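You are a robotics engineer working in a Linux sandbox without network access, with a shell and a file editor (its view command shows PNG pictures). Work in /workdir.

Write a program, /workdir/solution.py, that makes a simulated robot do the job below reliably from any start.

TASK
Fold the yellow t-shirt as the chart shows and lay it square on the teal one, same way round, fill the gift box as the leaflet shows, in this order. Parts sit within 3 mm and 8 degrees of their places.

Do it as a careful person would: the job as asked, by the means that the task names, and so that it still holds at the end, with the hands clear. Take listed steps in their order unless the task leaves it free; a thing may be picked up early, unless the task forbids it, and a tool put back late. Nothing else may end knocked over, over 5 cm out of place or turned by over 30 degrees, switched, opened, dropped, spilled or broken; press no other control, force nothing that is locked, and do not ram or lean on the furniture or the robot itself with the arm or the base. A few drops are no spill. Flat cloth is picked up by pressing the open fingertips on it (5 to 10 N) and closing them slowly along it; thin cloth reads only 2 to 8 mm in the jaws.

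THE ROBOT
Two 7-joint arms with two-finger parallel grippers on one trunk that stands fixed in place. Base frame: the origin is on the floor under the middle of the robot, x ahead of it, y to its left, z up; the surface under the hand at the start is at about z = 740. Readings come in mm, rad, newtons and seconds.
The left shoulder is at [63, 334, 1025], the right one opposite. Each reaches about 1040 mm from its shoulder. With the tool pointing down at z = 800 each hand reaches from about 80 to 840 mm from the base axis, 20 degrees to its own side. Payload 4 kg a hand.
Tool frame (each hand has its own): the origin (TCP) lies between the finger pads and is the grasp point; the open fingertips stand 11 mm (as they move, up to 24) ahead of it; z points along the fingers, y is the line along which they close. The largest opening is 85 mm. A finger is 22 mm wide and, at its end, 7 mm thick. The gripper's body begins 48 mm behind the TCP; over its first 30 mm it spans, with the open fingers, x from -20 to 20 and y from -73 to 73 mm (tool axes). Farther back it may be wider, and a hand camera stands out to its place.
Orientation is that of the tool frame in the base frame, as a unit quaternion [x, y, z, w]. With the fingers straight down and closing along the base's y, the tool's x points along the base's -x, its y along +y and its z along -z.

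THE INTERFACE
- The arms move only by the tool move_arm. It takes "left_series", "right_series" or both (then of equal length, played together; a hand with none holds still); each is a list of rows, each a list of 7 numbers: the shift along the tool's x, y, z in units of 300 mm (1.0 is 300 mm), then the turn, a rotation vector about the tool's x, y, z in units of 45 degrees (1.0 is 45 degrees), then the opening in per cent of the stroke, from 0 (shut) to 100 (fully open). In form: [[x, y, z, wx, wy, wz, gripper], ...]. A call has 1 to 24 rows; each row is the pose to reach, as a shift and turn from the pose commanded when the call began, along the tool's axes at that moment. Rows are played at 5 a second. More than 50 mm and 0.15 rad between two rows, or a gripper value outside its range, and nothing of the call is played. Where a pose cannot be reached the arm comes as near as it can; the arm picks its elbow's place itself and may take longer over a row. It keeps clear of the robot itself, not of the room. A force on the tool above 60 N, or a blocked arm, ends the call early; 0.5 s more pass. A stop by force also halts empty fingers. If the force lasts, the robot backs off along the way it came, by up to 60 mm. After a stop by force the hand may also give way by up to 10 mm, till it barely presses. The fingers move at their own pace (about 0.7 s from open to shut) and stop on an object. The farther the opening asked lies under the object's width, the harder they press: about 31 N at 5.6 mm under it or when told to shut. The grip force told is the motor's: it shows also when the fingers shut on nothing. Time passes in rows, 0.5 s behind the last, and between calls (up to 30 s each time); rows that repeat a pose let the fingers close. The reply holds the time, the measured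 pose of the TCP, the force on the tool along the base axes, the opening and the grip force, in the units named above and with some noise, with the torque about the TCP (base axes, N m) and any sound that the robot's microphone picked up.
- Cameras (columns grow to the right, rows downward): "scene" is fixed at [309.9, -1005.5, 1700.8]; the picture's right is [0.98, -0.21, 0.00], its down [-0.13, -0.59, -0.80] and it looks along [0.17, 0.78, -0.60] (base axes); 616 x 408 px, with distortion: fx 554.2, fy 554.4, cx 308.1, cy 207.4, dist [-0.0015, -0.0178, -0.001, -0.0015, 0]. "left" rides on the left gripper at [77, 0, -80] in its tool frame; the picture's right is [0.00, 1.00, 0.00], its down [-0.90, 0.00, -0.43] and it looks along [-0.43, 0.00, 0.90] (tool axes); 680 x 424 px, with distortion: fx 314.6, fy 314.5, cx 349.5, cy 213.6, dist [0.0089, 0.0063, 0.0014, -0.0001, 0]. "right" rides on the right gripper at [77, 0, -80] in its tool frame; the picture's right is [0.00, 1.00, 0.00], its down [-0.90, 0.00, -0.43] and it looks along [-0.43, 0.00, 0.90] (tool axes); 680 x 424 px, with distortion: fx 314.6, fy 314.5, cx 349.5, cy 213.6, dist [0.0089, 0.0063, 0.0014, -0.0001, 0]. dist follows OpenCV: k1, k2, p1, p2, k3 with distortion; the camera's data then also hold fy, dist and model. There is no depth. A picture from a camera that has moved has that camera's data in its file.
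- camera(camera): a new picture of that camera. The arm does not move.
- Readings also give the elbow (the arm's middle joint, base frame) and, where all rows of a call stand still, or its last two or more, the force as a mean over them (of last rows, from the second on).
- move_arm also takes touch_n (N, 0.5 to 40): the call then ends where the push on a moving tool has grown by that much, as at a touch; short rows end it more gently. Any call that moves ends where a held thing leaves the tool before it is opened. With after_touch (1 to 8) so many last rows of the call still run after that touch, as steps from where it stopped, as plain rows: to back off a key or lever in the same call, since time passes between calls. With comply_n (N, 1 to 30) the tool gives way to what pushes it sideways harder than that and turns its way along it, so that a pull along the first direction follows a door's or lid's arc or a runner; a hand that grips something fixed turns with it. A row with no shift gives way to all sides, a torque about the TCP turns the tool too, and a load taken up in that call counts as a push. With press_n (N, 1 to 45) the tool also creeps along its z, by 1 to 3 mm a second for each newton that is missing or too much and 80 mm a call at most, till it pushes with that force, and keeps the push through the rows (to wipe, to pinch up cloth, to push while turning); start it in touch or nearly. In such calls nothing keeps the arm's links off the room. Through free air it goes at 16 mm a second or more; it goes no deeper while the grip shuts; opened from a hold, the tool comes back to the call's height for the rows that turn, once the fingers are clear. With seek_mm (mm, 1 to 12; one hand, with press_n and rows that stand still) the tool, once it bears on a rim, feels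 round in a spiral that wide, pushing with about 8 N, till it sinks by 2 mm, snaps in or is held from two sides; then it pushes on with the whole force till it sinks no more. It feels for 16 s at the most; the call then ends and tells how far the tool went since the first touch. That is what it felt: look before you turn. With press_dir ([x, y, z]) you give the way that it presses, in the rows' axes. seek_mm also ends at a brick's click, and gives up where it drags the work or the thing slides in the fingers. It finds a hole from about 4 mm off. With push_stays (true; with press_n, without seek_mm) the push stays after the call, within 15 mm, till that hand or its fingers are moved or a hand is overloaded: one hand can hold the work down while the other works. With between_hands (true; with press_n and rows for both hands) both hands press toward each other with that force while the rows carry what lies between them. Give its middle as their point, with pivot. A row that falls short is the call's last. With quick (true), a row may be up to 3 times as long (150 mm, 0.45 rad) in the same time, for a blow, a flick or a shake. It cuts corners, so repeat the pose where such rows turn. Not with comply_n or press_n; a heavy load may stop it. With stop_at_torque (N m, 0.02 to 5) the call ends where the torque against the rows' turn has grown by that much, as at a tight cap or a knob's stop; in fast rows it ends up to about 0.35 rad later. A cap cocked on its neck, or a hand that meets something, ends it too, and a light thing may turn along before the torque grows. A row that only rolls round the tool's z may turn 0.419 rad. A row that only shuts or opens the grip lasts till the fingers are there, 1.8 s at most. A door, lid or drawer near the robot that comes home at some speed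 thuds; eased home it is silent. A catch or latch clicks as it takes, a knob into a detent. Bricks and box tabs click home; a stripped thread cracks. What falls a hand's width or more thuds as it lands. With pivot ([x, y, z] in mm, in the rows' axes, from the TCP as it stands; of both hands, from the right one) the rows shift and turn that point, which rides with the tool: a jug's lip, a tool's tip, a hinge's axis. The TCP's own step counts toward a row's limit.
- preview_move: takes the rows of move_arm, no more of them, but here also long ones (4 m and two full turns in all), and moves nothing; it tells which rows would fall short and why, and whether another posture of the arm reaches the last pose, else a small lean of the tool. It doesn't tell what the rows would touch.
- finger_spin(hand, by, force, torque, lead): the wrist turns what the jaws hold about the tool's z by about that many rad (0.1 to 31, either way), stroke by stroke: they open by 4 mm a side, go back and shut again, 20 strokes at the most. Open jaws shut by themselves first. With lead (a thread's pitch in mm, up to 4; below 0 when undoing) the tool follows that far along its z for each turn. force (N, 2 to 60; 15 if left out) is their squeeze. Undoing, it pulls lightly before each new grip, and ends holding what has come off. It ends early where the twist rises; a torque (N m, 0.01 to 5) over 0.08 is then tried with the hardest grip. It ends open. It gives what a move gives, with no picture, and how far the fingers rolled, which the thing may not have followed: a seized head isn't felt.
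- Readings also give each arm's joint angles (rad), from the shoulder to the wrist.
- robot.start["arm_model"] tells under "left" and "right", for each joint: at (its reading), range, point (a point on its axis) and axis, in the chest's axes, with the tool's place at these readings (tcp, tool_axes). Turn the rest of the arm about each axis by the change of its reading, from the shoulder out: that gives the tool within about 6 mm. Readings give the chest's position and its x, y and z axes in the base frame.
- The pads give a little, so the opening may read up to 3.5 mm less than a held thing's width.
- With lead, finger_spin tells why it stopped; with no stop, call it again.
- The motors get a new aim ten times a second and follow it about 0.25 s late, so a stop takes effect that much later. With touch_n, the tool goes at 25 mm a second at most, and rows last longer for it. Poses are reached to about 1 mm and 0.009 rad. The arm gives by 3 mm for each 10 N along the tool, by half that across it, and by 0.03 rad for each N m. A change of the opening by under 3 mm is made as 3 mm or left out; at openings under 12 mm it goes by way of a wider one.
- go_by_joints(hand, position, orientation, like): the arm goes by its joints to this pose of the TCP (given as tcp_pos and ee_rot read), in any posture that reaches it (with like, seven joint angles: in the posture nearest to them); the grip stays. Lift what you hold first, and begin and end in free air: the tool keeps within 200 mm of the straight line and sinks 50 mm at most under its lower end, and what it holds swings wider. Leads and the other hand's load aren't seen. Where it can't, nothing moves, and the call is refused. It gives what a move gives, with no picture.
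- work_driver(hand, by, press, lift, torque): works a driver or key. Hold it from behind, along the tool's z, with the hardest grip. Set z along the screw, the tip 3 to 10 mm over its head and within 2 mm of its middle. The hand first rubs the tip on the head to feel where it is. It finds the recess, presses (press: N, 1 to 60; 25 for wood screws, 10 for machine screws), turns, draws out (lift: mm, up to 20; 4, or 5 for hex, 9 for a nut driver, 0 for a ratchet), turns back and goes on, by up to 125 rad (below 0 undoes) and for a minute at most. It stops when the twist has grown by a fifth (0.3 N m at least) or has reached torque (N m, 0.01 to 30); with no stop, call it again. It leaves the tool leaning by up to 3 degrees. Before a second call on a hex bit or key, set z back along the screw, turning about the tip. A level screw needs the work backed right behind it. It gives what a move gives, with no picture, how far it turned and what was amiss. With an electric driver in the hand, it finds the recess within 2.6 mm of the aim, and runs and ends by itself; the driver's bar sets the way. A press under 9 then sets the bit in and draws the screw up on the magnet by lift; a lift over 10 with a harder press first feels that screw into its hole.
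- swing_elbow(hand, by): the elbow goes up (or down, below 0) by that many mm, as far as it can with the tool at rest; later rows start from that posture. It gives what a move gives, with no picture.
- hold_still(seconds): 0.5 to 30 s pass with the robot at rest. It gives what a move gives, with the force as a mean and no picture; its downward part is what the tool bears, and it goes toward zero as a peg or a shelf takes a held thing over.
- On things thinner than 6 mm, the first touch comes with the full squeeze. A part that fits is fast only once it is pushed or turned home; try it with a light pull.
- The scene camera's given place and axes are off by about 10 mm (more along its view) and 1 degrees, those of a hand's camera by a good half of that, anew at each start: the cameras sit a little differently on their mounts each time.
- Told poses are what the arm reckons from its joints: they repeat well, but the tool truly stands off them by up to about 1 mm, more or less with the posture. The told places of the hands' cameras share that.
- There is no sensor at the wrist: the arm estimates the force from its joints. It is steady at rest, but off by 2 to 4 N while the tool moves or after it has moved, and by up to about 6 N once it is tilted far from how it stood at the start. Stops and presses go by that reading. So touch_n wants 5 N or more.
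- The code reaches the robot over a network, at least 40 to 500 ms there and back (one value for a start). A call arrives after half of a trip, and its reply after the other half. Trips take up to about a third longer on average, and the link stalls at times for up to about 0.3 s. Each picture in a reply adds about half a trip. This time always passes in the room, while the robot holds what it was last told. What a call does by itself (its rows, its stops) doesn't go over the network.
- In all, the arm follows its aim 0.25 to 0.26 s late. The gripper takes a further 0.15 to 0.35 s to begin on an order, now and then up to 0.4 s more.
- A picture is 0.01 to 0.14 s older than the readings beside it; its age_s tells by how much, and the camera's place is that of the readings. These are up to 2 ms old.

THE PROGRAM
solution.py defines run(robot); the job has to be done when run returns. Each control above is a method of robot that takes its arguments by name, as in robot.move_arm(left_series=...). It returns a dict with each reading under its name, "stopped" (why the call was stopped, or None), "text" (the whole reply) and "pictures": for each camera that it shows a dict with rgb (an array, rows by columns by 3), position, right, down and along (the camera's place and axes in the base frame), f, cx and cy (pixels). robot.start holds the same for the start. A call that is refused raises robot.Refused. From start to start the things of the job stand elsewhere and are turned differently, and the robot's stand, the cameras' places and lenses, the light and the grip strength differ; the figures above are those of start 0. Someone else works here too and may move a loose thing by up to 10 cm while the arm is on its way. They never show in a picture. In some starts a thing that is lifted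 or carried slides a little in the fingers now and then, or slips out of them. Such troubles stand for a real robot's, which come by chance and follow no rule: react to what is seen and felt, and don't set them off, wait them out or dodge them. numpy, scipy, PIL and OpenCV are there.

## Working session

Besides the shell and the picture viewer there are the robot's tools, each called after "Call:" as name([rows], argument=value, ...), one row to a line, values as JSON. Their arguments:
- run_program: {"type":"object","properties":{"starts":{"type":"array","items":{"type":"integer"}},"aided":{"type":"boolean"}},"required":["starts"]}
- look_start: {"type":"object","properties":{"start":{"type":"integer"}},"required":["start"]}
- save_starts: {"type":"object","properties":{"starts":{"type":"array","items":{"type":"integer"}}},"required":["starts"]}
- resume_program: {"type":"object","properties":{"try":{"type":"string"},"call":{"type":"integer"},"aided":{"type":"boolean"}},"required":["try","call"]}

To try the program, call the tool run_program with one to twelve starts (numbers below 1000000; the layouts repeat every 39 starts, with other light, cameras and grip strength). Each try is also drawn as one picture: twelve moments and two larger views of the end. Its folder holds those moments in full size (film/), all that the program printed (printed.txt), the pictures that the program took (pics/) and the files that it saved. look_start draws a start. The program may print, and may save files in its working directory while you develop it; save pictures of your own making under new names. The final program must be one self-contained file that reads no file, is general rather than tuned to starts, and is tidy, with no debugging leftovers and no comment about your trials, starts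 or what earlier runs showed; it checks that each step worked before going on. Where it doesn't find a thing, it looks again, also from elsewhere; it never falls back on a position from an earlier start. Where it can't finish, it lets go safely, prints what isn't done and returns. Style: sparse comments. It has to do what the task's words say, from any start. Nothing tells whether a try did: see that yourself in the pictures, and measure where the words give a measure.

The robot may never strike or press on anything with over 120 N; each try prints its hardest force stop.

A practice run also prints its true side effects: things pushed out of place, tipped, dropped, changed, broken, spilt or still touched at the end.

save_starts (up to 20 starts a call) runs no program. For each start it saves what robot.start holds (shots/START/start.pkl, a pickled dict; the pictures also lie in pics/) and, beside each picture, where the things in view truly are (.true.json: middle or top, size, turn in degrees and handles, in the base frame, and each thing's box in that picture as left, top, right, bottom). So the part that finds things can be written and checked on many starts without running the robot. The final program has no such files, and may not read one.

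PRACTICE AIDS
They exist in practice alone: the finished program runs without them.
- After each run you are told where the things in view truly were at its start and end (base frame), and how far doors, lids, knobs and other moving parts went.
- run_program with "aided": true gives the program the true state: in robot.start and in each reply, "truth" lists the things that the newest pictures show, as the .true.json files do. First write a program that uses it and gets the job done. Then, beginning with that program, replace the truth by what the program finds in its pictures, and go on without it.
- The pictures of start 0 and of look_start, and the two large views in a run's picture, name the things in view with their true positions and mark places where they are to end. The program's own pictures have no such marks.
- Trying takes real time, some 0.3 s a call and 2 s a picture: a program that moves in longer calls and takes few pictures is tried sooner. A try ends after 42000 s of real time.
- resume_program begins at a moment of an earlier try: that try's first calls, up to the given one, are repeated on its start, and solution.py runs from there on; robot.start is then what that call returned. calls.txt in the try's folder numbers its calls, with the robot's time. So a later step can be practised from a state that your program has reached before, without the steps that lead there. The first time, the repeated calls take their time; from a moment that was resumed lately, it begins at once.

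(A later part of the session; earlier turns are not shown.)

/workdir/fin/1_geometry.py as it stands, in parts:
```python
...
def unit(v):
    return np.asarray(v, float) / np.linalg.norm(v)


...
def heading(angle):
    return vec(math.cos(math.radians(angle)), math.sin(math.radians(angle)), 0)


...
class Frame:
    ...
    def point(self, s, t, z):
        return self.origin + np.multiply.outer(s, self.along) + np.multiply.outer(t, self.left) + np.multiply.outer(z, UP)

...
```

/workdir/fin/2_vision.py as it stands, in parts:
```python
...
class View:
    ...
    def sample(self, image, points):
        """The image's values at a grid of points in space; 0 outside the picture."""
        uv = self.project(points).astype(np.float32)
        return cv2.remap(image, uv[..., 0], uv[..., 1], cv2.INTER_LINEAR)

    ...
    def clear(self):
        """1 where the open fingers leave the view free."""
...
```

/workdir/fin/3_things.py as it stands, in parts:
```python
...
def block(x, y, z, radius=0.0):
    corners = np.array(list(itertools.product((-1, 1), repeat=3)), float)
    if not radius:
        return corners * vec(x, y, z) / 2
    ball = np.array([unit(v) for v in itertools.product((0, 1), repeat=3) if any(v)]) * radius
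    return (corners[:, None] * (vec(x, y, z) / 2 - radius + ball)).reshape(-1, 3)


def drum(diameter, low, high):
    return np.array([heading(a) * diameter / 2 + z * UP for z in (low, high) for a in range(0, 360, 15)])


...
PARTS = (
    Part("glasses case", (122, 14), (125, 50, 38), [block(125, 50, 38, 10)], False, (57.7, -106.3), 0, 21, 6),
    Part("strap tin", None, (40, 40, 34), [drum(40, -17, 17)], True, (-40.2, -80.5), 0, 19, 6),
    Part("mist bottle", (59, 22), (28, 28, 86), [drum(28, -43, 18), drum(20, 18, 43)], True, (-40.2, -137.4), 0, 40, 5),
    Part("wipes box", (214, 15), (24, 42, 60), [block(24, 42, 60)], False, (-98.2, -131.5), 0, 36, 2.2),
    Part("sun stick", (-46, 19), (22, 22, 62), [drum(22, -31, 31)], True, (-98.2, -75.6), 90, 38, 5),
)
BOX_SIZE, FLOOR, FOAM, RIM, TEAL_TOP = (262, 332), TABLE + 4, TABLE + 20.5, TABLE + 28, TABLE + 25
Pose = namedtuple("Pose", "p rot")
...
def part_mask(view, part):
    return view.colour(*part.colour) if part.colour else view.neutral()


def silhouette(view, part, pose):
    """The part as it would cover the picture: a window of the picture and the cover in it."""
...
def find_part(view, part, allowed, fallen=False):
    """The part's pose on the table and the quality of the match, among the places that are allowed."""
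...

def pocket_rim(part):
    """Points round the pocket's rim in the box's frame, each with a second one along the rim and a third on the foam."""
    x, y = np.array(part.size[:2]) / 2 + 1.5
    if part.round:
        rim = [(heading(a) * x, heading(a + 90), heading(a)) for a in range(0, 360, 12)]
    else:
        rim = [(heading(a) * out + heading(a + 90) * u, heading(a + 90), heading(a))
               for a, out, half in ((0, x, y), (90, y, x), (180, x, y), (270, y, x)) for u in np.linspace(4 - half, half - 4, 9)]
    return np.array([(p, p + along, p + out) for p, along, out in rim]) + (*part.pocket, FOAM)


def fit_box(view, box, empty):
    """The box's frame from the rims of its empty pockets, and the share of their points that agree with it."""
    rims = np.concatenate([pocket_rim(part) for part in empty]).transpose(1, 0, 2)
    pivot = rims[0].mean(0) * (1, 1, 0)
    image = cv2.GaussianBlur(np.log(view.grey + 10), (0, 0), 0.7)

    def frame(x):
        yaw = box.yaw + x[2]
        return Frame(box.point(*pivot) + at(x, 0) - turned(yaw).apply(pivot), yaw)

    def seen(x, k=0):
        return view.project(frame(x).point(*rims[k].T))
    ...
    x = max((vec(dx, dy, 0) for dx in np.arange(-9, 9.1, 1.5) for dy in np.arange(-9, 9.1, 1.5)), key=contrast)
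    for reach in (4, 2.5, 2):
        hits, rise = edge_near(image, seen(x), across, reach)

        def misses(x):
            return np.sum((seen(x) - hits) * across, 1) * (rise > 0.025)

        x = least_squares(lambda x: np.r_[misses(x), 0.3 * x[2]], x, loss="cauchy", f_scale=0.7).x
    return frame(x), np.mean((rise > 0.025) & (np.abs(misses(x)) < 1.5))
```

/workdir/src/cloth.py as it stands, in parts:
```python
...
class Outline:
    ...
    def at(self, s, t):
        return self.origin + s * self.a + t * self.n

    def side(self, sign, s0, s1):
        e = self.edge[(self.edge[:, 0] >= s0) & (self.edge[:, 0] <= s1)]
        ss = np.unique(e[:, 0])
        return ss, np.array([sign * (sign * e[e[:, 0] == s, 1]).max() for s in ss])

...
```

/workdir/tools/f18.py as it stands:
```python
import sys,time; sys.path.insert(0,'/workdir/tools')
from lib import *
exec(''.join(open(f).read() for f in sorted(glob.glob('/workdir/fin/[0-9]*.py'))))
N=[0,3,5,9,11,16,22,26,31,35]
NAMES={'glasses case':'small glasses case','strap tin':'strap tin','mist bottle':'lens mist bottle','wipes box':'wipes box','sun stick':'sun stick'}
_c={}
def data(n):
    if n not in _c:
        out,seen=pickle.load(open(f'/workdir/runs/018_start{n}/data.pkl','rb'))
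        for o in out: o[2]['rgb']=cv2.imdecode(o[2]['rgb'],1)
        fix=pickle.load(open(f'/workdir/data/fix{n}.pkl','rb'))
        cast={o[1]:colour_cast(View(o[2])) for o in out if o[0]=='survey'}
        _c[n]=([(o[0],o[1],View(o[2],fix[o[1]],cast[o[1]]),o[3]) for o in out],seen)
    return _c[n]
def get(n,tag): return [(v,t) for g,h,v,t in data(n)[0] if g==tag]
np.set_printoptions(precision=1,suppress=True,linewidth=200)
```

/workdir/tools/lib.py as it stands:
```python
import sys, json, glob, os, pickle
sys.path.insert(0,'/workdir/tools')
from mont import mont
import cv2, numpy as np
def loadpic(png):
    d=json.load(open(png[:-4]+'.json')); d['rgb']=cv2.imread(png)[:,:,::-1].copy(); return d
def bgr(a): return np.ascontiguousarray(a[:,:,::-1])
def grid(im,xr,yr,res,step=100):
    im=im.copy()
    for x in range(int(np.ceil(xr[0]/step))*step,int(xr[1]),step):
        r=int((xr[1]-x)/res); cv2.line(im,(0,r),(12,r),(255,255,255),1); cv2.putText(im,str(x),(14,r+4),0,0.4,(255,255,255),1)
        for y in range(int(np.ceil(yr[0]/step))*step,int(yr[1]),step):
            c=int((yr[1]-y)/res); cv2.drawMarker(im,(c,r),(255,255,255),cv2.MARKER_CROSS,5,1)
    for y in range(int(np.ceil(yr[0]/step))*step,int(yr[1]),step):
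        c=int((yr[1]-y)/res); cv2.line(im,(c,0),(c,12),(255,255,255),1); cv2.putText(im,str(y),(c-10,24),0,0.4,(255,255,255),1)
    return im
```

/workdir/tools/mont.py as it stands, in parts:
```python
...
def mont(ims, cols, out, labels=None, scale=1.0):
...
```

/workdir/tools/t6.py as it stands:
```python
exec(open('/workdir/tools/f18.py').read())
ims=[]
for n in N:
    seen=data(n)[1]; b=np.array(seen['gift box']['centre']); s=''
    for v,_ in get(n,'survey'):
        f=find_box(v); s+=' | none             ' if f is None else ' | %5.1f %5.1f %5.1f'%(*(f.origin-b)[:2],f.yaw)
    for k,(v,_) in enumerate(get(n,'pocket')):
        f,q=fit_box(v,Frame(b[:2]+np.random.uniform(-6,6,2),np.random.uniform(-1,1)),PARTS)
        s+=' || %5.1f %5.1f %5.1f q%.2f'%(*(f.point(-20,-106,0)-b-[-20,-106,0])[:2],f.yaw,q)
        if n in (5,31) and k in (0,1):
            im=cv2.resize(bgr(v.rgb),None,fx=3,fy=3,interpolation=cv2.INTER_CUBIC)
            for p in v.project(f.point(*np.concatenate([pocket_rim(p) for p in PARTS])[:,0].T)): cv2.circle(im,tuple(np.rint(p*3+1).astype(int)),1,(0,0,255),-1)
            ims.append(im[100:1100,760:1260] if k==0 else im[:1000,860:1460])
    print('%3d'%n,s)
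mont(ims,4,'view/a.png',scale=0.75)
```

```bash
cd /workdir; python3 - <<'E'
s=open('fin/3_things.py').read()
s=s.replace("(57.7, -106.3), 0, 21, 6","(57.7, -106.6), 0, 22, 6").replace("(-40.2, -80.5), 0, 19, 6","(-39.9, -80.8), 0, 21.5, 6").replace("(-40.2, -137.4)","(-39.9, -137.5)").replace("(-98.2, -131.5)","(-97.6, -131.5)").replace("(-98.2, -75.6)","(-97.6, -75.9)")
s=s.replace("TABLE + 20.5","TABLE + 23.2")
old=s[s.index("def pocket_rim("):s.index("    pivot = rims[0]")]
new='''def rim(middle, size, z, round_, brighter):
    """Points round a rim in the box's frame, each with a second one along the rim and a third on its brighter side."""
    x, y = np.array(size[:2]) / 2 + 0.55
    if round_:
        spots = [(heading(a) * x, a) for a in range(0, 360, 12)]
    else:
        spots = [(heading(a) * out + heading(a + 90) * u, a)
                 for a, out, half in ((0, x, y), (90, y, x), (180, x, y), (270, y, x)) for u in np.arange(4 - half, half - 3, 5)]
    return np.array([(p, p + heading(a + 90), p + brighter * heading(a)) for p, a in spots]) + at(middle, z)


def fit_box(view, box, empty):
    """The box's frame from the edges of the foam and its empty pockets, and how many of their points agree with it."""
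    rims = [rim(part.pocket, part.size, FOAM - 2, part.round, 1) for part in empty] + [rim((0, -106.6), (251.5, 108.4), FOAM, False, -1)]
    rims = np.concatenate(rims)
    rims = rims[view.sample(view.clear(), box.point(*rims[:, 0].T)[None])[0] > 0.9].transpose(1, 0, 2)
    if rims.shape[1] < 30:
        return box, 0
'''
s=s.replace(old,new).replace("return frame(x), np.mean((rise > 0.025) & (np.abs(misses(x)) < 1.5))","return frame(x), int(np.sum((rise > 0.025) & (np.abs(misses(x)) < 0.8)))")
open('fin/3_things.py','w').write(s)
s=open('tools/t6.py').read()
s=s[:s.index("        if n in (5,31)")]+"    print('%3d'%n,s)\n"
open('tools/t6.py','w').write(s)
E
python3 tools/t6.py; cat > tools/t8.py <<'E'
exec(open('/workdir/tools/f18.py').read())
ims=[]
for part in PARTS[:3]:
    for n in (0,9,22,31):
        v=get(n,NAMES[part.name].split()[-1])[0][0]; t=data(n)[1][NAMES[part.name]]
        pose,q=find_part(v,part,lambda p:np.linalg.norm(p-t['centre'])<30)
        w,c=silhouette(v,part,pose); k=400/c.shape[0]
        im=cv2.resize(bgr(v.rgb)[w],None,fx=k,fy=k,interpolation=cv2.INTER_CUBIC); m=cv2.resize((part_mask(v,part)[w]*255).astype(np.uint8),None,fx=k,fy=k)
        m=cv2.cvtColor(m,cv2.COLOR_GRAY2BGR)
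        cs=cv2.findContours((cv2.resize(c,None,fx=k,fy=k)>0.5).astype(np.uint8),cv2.RETR_EXTERNAL,cv2.CHAIN_APPROX_NONE)[0]
        for i in (im,m): cv2.drawContours(i,cs,-1,(0,0,255),1)
        ims.append(np.hstack([im,m]))
mont(ims,4,'view/a.png',scale=0.6)
E
rm -f view/a.png; python3 tools/t8.py
```

```text
  0  | none              | none              ||  -1.0   0.5   0.2 q272.00 ||  -1.1   1.0   0.2 q231.00 ||  -1.9   0.8   0.2 q190.00 ||  -1.4   0.6   0.2 q252.00
  3  | none              | none              ||   0.2  -0.3   0.1 q253.00 ||  -0.1   0.3   0.1 q238.00 ||  -0.5   0.1   0.1 q203.00 ||  -0.0  -0.1   0.2 q268.00
  5  | none              | none              ||  -0.4  -1.6  -0.1 q262.00 ||  -0.4  -1.6  -0.1 q250.00 ||  -1.2  -2.1  -0.1 q197.00 ||  -0.9  -2.3  -0.1 q275.00
  9  | none              | none              ||  -0.0  -0.2   0.1 q245.00 ||   0.0   0.3   0.1 q233.00 ||  -0.7   0.0   0.1 q197.00 ||  -0.8   0.2   0.1 q255.00
 11  |  -1.3  18.9  -0.3 |  -0.8   2.2  -0.5 ||   2.1  -0.3  -0.4 q271.00 ||   1.7  -0.3  -0.5 q241.00 ||   1.6  -1.4  -0.6 q201.00 ||   0.6  -1.4  -0.6 q275.00
 16  |   1.3   3.4  -0.0 |  -5.4  -2.2   0.2 ||  -0.2  -1.4   0.1 q218.00 ||  -0.5  -0.8   0.2 q213.00 ||  -1.3  -1.2   0.2 q151.00 ||  -1.6  -0.5   0.2 q247.00
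 22  | none              | none              ||   1.1   0.7  -0.0 q229.00 ||   0.5   0.8  -0.1 q237.00 ||   0.4   0.4  -0.1 q201.00 ||   0.3   0.2  -0.1 q236.00
 26  | none              |  -2.4   0.9  -0.1 ||   0.0   0.2   0.1 q250.00 ||   0.0   0.1   0.1 q228.00 ||  -0.8  -0.3   0.0 q192.00 ||  -1.1   0.3   0.1 q275.00
 31  | none              | none              ||  -0.2  -0.2   0.0 q235.00 ||  -0.2   0.1  -0.1 q198.00 ||  -0.8  -0.3  -0.1 q173.00 ||  -1.0  -0.5  -0.1 q208.00
 35  | none              |  -1.2   1.8   0.3 ||   0.1   0.7   0.2 q256.00 ||  -0.2   0.9   0.2 q247.00 ||  -0.6   0.9   0.1 q203.00 ||  -0.5   0.2   0.1 q260.00
```

View /workdir/view/a.png

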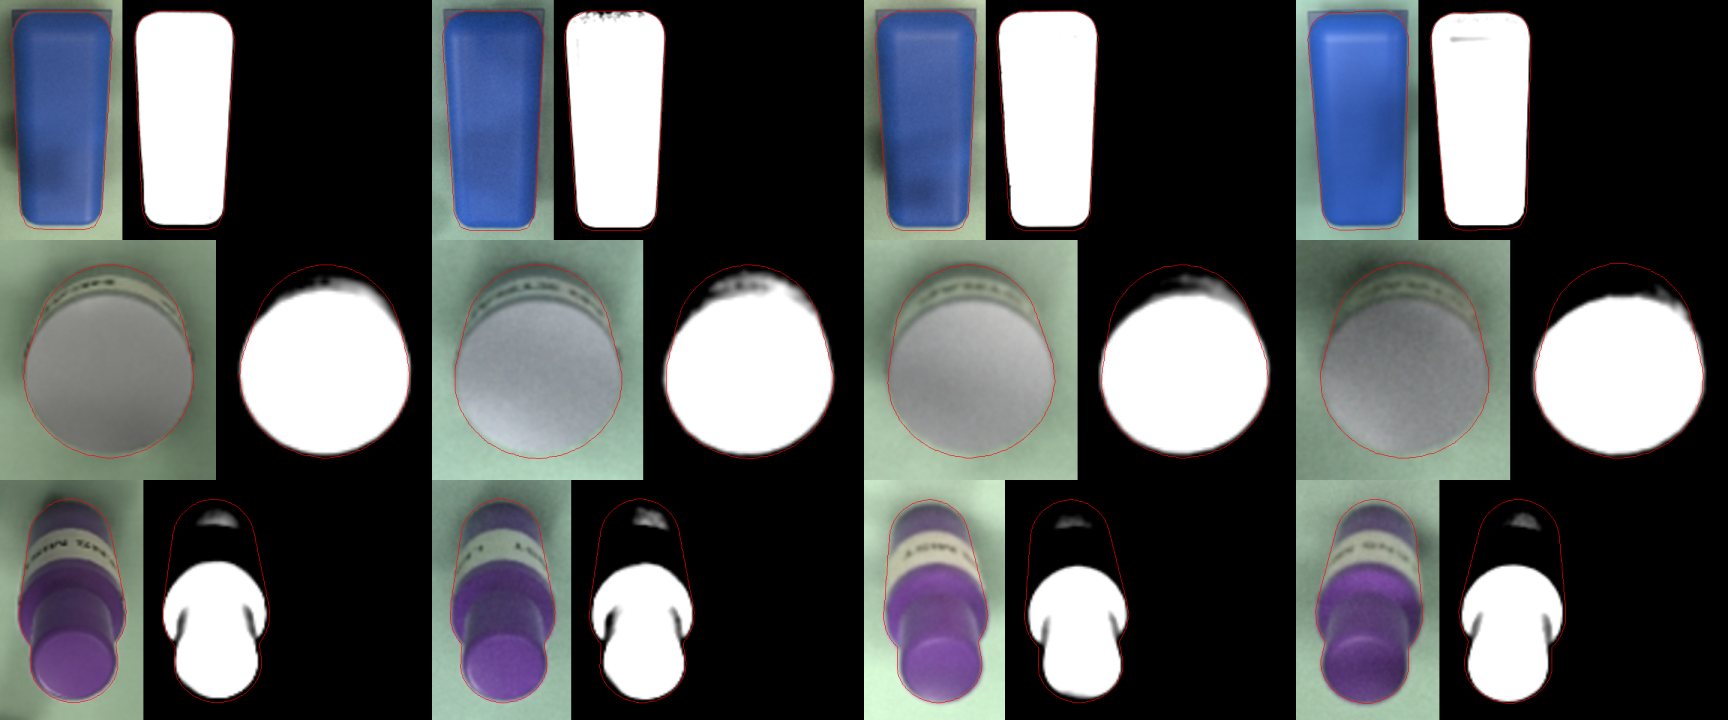

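```bash
cd /workdir; cat > tools/t9.py <<'E'
exec(open('/workdir/tools/f18.py').read())
def ev(part):
    E=[];Q=[]
    for n in N:
        g,h,v,_=[d for d in data(n)[0] if d[0]==NAMES[part.name].split()[-1]][0]; t=data(n)[1][NAMES[part.name]]
        pose,q=find_part(v,part,lambda p:np.linalg.norm(p-t['centre'])<30)
        x=unit(at(-v.axes[1],0)); E.append(((pose.p-t['centre'])@x,(pose.p-t['centre'])@np.cross(UP,x))); Q.append(q)
    return np.round(np.mean(E,0),2).tolist(),np.round(np.std(E,0),2).tolist(),round(float(np.mean(Q)),3)
for r in (10,13,16):
  for d in (0,1,2): print(r,d,ev(PARTS[0]._replace(solids=[block(125-d,50-d,38,r)])))
for z in (-17,-5,2,10): print(z,ev(PARTS[1]._replace(solids=[drum(40,z,17)])))
for p in PARTS[2:]: print(p.name,ev(p))
for d,z in ((19,17),(19,19),(20,19)): print(d,z,ev(PARTS[2]._replace(solids=[drum(27.5,-43,z),drum(d,z,43)])))
E
python3 tools/t9.py
```

```text
10 0 ([-1.15, -0.69], [0.69, 0.82], 0.946)
10 1 ([-0.41, -0.69], [0.74, 0.77], 0.968)
10 2 ([0.13, -0.69], [0.62, 0.77], 0.977)
13 0 ([-0.32, -0.66], [0.58, 0.75], 0.967)
13 1 ([-0.28, -0.66], [0.5, 0.75], 0.971)
13 2 ([-0.23, -0.68], [0.68, 0.78], 0.956)
16 0 ([-0.79, -0.63], [0.65, 0.76], 0.956)
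16 1 ([-0.39, -0.65], [0.67, 0.76], 0.941)
16 2 ([0.22, -0.75], [0.62, 0.73], 0.917)
-17 ([-1.2, -0.0], [0.69, 0.83], 0.88)
-5 ([-0.71, -0.04], [0.83, 0.83], 0.922)
2 ([-0.36, -0.05], [0.96, 0.86], 0.93)
10 ([0.05, -0.08], [0.95, 0.87], 0.924)
mist bottle ([0.85, -0.06], [0.95, 0.82], 0.63)
wipes box ([0.28, -0.93], [0.69, 1.01], 0.908)
sun stick ([-0.24, 0.02], [0.68, 0.94], 0.693)
19 17 ([0.28, -0.05], [0.87, 0.74], 0.654)
19 19 ([0.41, -0.06], [0.91, 0.73], 0.65)
20 19 ([0.99, -0.1], [0.95, 0.8], 0.638)
```

```bash
cd /workdir && ls . fin src tools && cat fin/1_geometry.py fin/2_vision.py
```

```text
.:
build.sh
data
fin
pics
runs
shots
solution.py
src
start0
tools
view

fin:
1_geometry.py
2_vision.py
3_things.py

src:
base.py
calib.py
cloth.py
dev.py
exp1.py
exp10.py
exp11.py
exp12.py
exp13.py
exp2.py
exp3.py
exp4.py
exp5.py
exp6.py
exp7.py
exp8.py
exp9.py
keys.py
kin.py
vision0.py

tools:
d14.py
d18.py
f18.py
fing.py
fing2.py
lib.py
mont.py
plan.py
starts.json
t1.py
t2.py
t3.py
t4.py
t5.py
t6.py
t7.py
t8.py
t9.py
"""Folds the yellow t-shirt onto the teal one, then fills the gift box. Lengths are in mm, angles in degrees."""
import itertools
import math
from collections import namedtuple

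import cv2
import numpy as np
from scipy.ndimage import map_coordinates
from scipy.optimize import least_squares, minimize
from scipy.spatial.transform import Rotation as Rot

HANDS = ("left", "right")
SIDE = {"left": 1, "right": -1}
TABLE = 740.0
UPPER_ARM, FOREARM, WRIST = 421.0, 314.0, 310.0
CAMERA_AT = np.array([76.5, 0, -80.6])
CAMERA_AXES = np.array([[0, 1, 0], [-0.9026, 0, -0.4305], [-0.4305, 0, 0.9026]])
UP = np.array([0, 0, 1.0])


class Fault(Exception):
    """A step did not go as planned."""


# Geometry

def vec(*values):
    return np.array(values, float)


def at(xy, z):
    return vec(xy[0], xy[1], z)


def unit(v):
    return np.asarray(v, float) / np.linalg.norm(v)


def bearing(v):
    return math.degrees(math.atan2(v[1], v[0]))


def heading(angle):
    return vec(math.cos(math.radians(angle)), math.sin(math.radians(angle)), 0)


def wrap(angle, period=360):
    return (angle + period / 2) % period - period / 2


def turned(angle):
    return Rot.from_euler("z", angle, degrees=True)


class Frame:
    """A frame on the table: s runs along the bearing yaw, t to its left."""

    def __init__(self, origin, yaw):
        self.origin, self.yaw = at(origin, 0), yaw
        self.along, self.left = heading(yaw), heading(yaw + 90)

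    def point(self, s, t, z):
        return self.origin + np.multiply.outer(s, self.along) + np.multiply.outer(t, self.left) + np.multiply.outer(z, UP)

    def local(self, points):
        return (points - self.origin) @ np.array([self.along, self.left]).T


def shoulder(hand):
    return vec(60, 330 * SIDE[hand], 1025)


def outward(hand, p):
    return bearing(p - shoulder(hand))


def down(yaw, lean=0.0, toward=None):
    """Fingers down with the camera on the side yaw, leant so that the tips swing toward a bearing (yaw if none)."""
    axis = heading((yaw if toward is None else toward) - 90)
    return Rot.from_rotvec(math.radians(lean) * axis) * Rot.from_euler("zx", [-yaw, 180], degrees=True)


def posture(hand, p, rot):
    """Yaw, counted without passing the end of the wrist's travel, and the rotation vector of the lean."""
    z = rot.apply(UP)
    swing = vec(z[1], -z[0], 0) * math.acos(np.clip(-z[2], -1, 1)) / max(math.hypot(z[0], z[1]), 1e-9)
    out = outward(hand, p)
    return out + wrap(bearing((Rot.from_rotvec(-swing) * rot).apply([1, 0, 0])) - out), swing


def between(hand, start, end, n):
    """n poses on the straight way from one pose to another."""
    (yaw0, swing0), (yaw1, swing1) = posture(hand, *start[:2]), posture(hand, *end[:2])
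    return [(start[0] + (end[0] - start[0]) * f, Rot.from_rotvec(swing0 + (swing1 - swing0) * f) * down(yaw0 + (yaw1 - yaw0) * f))
            for f in np.arange(1, n + 1) / n]


def gaze(eye, target, yaw=0.0):
    """Pose that puts the hand's camera at eye and the target in the part of its picture that the fingers leave free."""
    along = unit(target - eye)
    right = unit(np.cross(along, heading(yaw) + 0.3 * UP))
    rot = Rot.from_matrix(np.array([right, np.cross(along, right), along]).T @ CAMERA_AXES) * Rot.from_euler("y", -10, degrees=True)
    return eye - rot.apply(CAMERA_AT), rot


def tips(p, rot):
    """Pose that brings the lowest edge of the shut fingertips to p."""
    x, y = np.clip(rot.as_matrix()[2, :2] / 0.15, -1, 1)
    return p - rot.apply([-11 * x, -7 * y, 24]), rot


def reaches(hand, p, rot):
    return 255 < np.linalg.norm(p - rot.apply(WRIST * UP) - shoulder(hand)) < 712


def planar_joints(hand, p, lean):
    """Shoulder, elbow and wrist angles (rad) with the elbow up and the tool leant away from the shoulder."""
    d, lean = p - shoulder(hand), math.radians(lean)
    u, v = math.hypot(d[0], d[1]) - WRIST * math.sin(lean), d[2] + WRIST * math.cos(lean)
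    elbow = math.acos(np.clip((u * u + v * v - UPPER_ARM ** 2 - FOREARM ** 2) / (2 * UPPER_ARM * FOREARM), -1, 1))
    upper = math.atan2(u, v) - math.atan2(FOREARM * math.sin(elbow), UPPER_ARM + FOREARM * math.cos(elbow))
    return upper, elbow, math.pi - lean - upper - elbow


def easy(hand, p, yaw):
    """The most upright orientation in which the hand reaches p with ease."""
    for lean in sorted(range(-40, 110, 2), key=abs):
        _, elbow, wrist = planar_joints(hand, p, lean)
        if 0.5 < elbow < 2.35 and abs(wrist) < 1.85:
            return down(yaw, lean, outward(hand, p))
    raise Fault("a place is out of reach")


def links(hand, p, rot):
    """Points along the arm with its elbow up, and the arm's radius at each."""
    top, wrist = shoulder(hand), p - rot.apply(WRIST * UP)
    d, u = min(np.linalg.norm(wrist - top), UPPER_ARM + FOREARM), unit(wrist - top)
    ahead = (d * d + UPPER_ARM ** 2 - FOREARM ** 2) / (2 * d)
    elbow = top + u * ahead + unit(UP - u * u[2]) * math.sqrt(max(UPPER_ARM ** 2 - ahead ** 2, 0))
    arm = [np.linspace(top, elbow, 9), np.linspace(elbow, wrist, 7), np.linspace(wrist, p - rot.apply(110 * UP), 5)]
    gripper = p + rot.apply([(0, 40, -60), (0, -40, -60), (75, 25, -85), (75, -25, -85), (0, 0, 0)])
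    return np.vstack(arm + [gripper]), np.repeat([55, 45, 25], [16, 5, 5])


def gap(left, right):
    """Clearance between the arms in these two poses."""
    (a, radius_a), (b, radius_b) = links("left", *left[:2]), links("right", *right[:2])
    return (np.linalg.norm(a[:, None] - b, axis=2) - radius_a[:, None] - radius_b).min()


# Pictures

YELLOW, TEAL, RED = (-76, 13), (183, 15), (-12, 16)  # hue and its tolerance
TABLE_TINT = vec(-0.13, -0.13)


def ramp(x, zero, one):
    return np.clip((x - zero) / (one - zero), 0, 1).astype(np.float32)


def blobs(mask, least):
    """Masks of the connected patches of at least this many pixels, the largest first."""
    _, labels, stats, _ = cv2.connectedComponentsWithStats(mask.astype(np.uint8))
    areas = stats[1:, cv2.CC_STAT_AREA]
    return [labels == k + 1 for k in np.argsort(-areas) if areas[k] >= least]


def morph(mask, operation, size):
    return cv2.morphologyEx(mask.astype(np.uint8), operation, cv2.getStructuringElement(cv2.MORPH_ELLIPSE, (size, size)))


class View:
    """A picture with its camera. mount corrects the camera's told place, cast its colours."""

    def __init__(self, picture, mount=np.zeros(6), cast=np.zeros(2)):
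        self.rgb = np.ascontiguousarray(picture["rgb"])
        self.told_eye = np.array(picture["position"], float)
        self.told_axes = np.array([picture["right"], picture["down"], picture["along"]], float)
        self.correct(mount)
        self.K = np.array([[picture["f"], 0, picture["cx"]], [0, picture.get("fy", picture["f"]), picture["cy"]], [0, 0, 1.0]])
        self.dist = np.array(picture.get("dist", np.zeros(5)), float)
        self.grey = cv2.cvtColor(self.rgb, cv2.COLOR_RGB2GRAY).astype(np.float32)
        light = np.log(cv2.GaussianBlur(self.rgb.astype(np.float32), (0, 0), 0.8) + 4)
        self.tint = (light[..., ::2] - light[..., 1:2] - cast).astype(np.float32)

    def correct(self, mount):
        self.eye = self.told_eye + mount[3:] @ self.told_axes
        self.axes = Rot.from_rotvec(mount[:3]).as_matrix().T @ self.told_axes
        return self

    def project(self, points):
        c = (np.asarray(points, float) - self.eye) @ self.axes.T
        z = np.where(c[..., 2] > 1, c[..., 2], np.nan)
        x, y = c[..., 0] / z, c[..., 1] / z
        r2 = np.where(x * x + y * y < 3.5, x * x + y * y, np.nan)
        k1, k2, p1, p2, k3 = self.dist
        gain = 1 + r2 * (k1 + r2 * (k2 + r2 * k3))
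        u = x * gain + 2 * p1 * x * y + p2 * (r2 + 2 * x * x)
        v = y * gain + p1 * (r2 + 2 * y * y) + 2 * p2 * x * y
        return np.nan_to_num(np.stack([u, v], -1) * self.K.diagonal()[:2] + self.K[:2, 2], nan=-1e4)

    def rays(self, pixels):
        flat = cv2.undistortPoints(np.asarray(pixels, float).reshape(-1, 1, 2), self.K, self.dist).reshape(-1, 2)
        return np.c_[flat, np.ones(len(flat))] @ self.axes

    def on_plane(self, pixels, z):
        d = self.rays(pixels)
        return self.eye + d * ((z - self.eye[2]) / d[:, 2])[:, None]

    def sample(self, image, points):
        """The image's values at a grid of points in space; 0 outside the picture."""
        uv = self.project(points).astype(np.float32)
        return cv2.remap(image, uv[..., 0], uv[..., 1], cv2.INTER_LINEAR)

    def colour(self, hue, tolerance):
        """How well each pixel matches a strong colour, from 0 to 1."""
        strength, angle = cv2.cartToPolar(self.tint[..., 0].copy(), self.tint[..., 1].copy(), angleInDegrees=True)
        return ramp(strength, 0.3, 0.5) * ramp(np.abs(wrap(angle - hue)), tolerance + 3, tolerance - 3)

    def neutral(self):
        tint = cv2.GaussianBlur(self.tint, (0, 0), 0.8)
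        return ramp(tint.sum(2), -0.19, -0.09) * ramp(np.linalg.norm(tint, axis=2), 0.26, 0.18)

    def table(self):
        return ramp(np.linalg.norm(cv2.GaussianBlur(self.tint, (0, 0), 1.2) - TABLE_TINT, axis=2), 0.14, 0.08)

    def clear(self):
        """1 where the open fingers leave the view free."""
        mask = np.ones(self.grey.shape, np.float32)
        for k in (1, -1):
            shape = vec((100, 35), (175, 35), (360, 190), (360, 230), (125, 230), (100, 100)) * (k, 1) + self.K[:2, 2]
            cv2.fillPoly(mask, [shape.astype(np.int32)], 0)
        return mask


def colour_cast(view):
    """The camera's colour cast, from a picture that mostly shows the table."""
    tints = view.tint[20:280:2, 120:560:2].reshape(-1, 2)
    middle = vec(-0.15, -0.16)
    for reach in (0.15, 0.08, 0.05):
        middle = np.median(tints[np.argsort(np.linalg.norm(tints - middle, axis=1))[:int(reach * 4 * len(tints))]], 0)
    return middle - TABLE_TINT


def edge_near(image, spots, across, reach):
    """Where the image rises most steeply along each direction within reach of its spot, and by how much a pixel."""
    steps = np.arange(-reach - 0.5, reach + 0.51, 0.1)
    where = spots[:, None] + across[:, None] * steps[:, None]
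    profile = map_coordinates(image, [where[..., 1], where[..., 0]], order=3, mode="nearest")
    rise = profile[:, 10:] - profile[:, :-10]
    return spots + across * steps[5:-5][rise.argmax(1)][:, None], rise.max(1)


def edge_normals(spots, along, bright):
    across = (along - spots)[:, ::-1] * (1, -1)
    return across * (np.sign(np.sum(across * (bright - spots), 1)) / (np.linalg.norm(across, axis=1) + 1e-9))[:, None]


def mount_error(pictures):
    """How a hand's camera sits off its told mount, from the edges of the open finger pads in its pictures."""
    view, grey = View(pictures[0]), np.mean([View(picture).grey for picture in pictures], 0)
    view.told_eye, view.told_axes = CAMERA_AT, CAMERA_AXES
    edges = (((6, 42.5, 11), (-5, 42.5, 11), (0, 0, 1), 10), ((-11.1, 42.5, 4), (-11.1, 42.5, -20), (-1, 0, 0), 14),
             ((11, 48.9, -4), (11, 48.9, -24), (0, -1, 0), 12), ((11, 44.8, -26.5), (11, 48, -26.5), (0, 0, 1), 6))
    spots, along, bright = np.array([np.array([p, p + unit(np.subtract(b, a)), p + n]) * (1, k, 1) for k in (1, -1)
                                     for a, b, n, count in edges for p in np.linspace(a, b, count)]).transpose(1, 0, 2)

    def seen(mount, points=spots):
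        return view.correct(mount).project(points)

    mount = np.zeros(6)
    across = edge_normals(seen(mount), seen(mount, along), seen(mount, bright))
    gy, gx = np.gradient(cv2.GaussianBlur(np.log(grey + 20), (0, 0), 2))
    steps = np.arange(-12, 12.1, 0.75)
    shifts = np.array(list(itertools.product(steps, steps, 2 * steps)))
    c = (spots - CAMERA_AT) @ CAMERA_AXES.T - shifts[:, None]
    u, v = (np.rint(c[..., i] / c[..., 2] * view.K[i, i] + view.K[i, 2]).astype(int).clip(0, grey.shape[1 - i] - 1) for i in (0, 1))
    mount[3:] = shifts[np.minimum(gx[v, u] * across[:, 0] + gy[v, u] * across[:, 1], 0.1).sum(1).argmax()]
    sharp, spread = cv2.GaussianBlur(grey, (0, 0), 0.8), vec(0.007, 0.007, 0.007, 4, 4, 8)
    for reach in (4, 2.5, 2):
        hits, rise = edge_near(sharp, seen(mount), across, reach)
        mount = least_squares(lambda m: np.r_[np.sum((seen(m) - hits) * across, 1) * (rise > 2), 0.15 * m / spread],
                              mount, loss="cauchy", f_scale=0.3, x_scale=spread).x
    return mount
```

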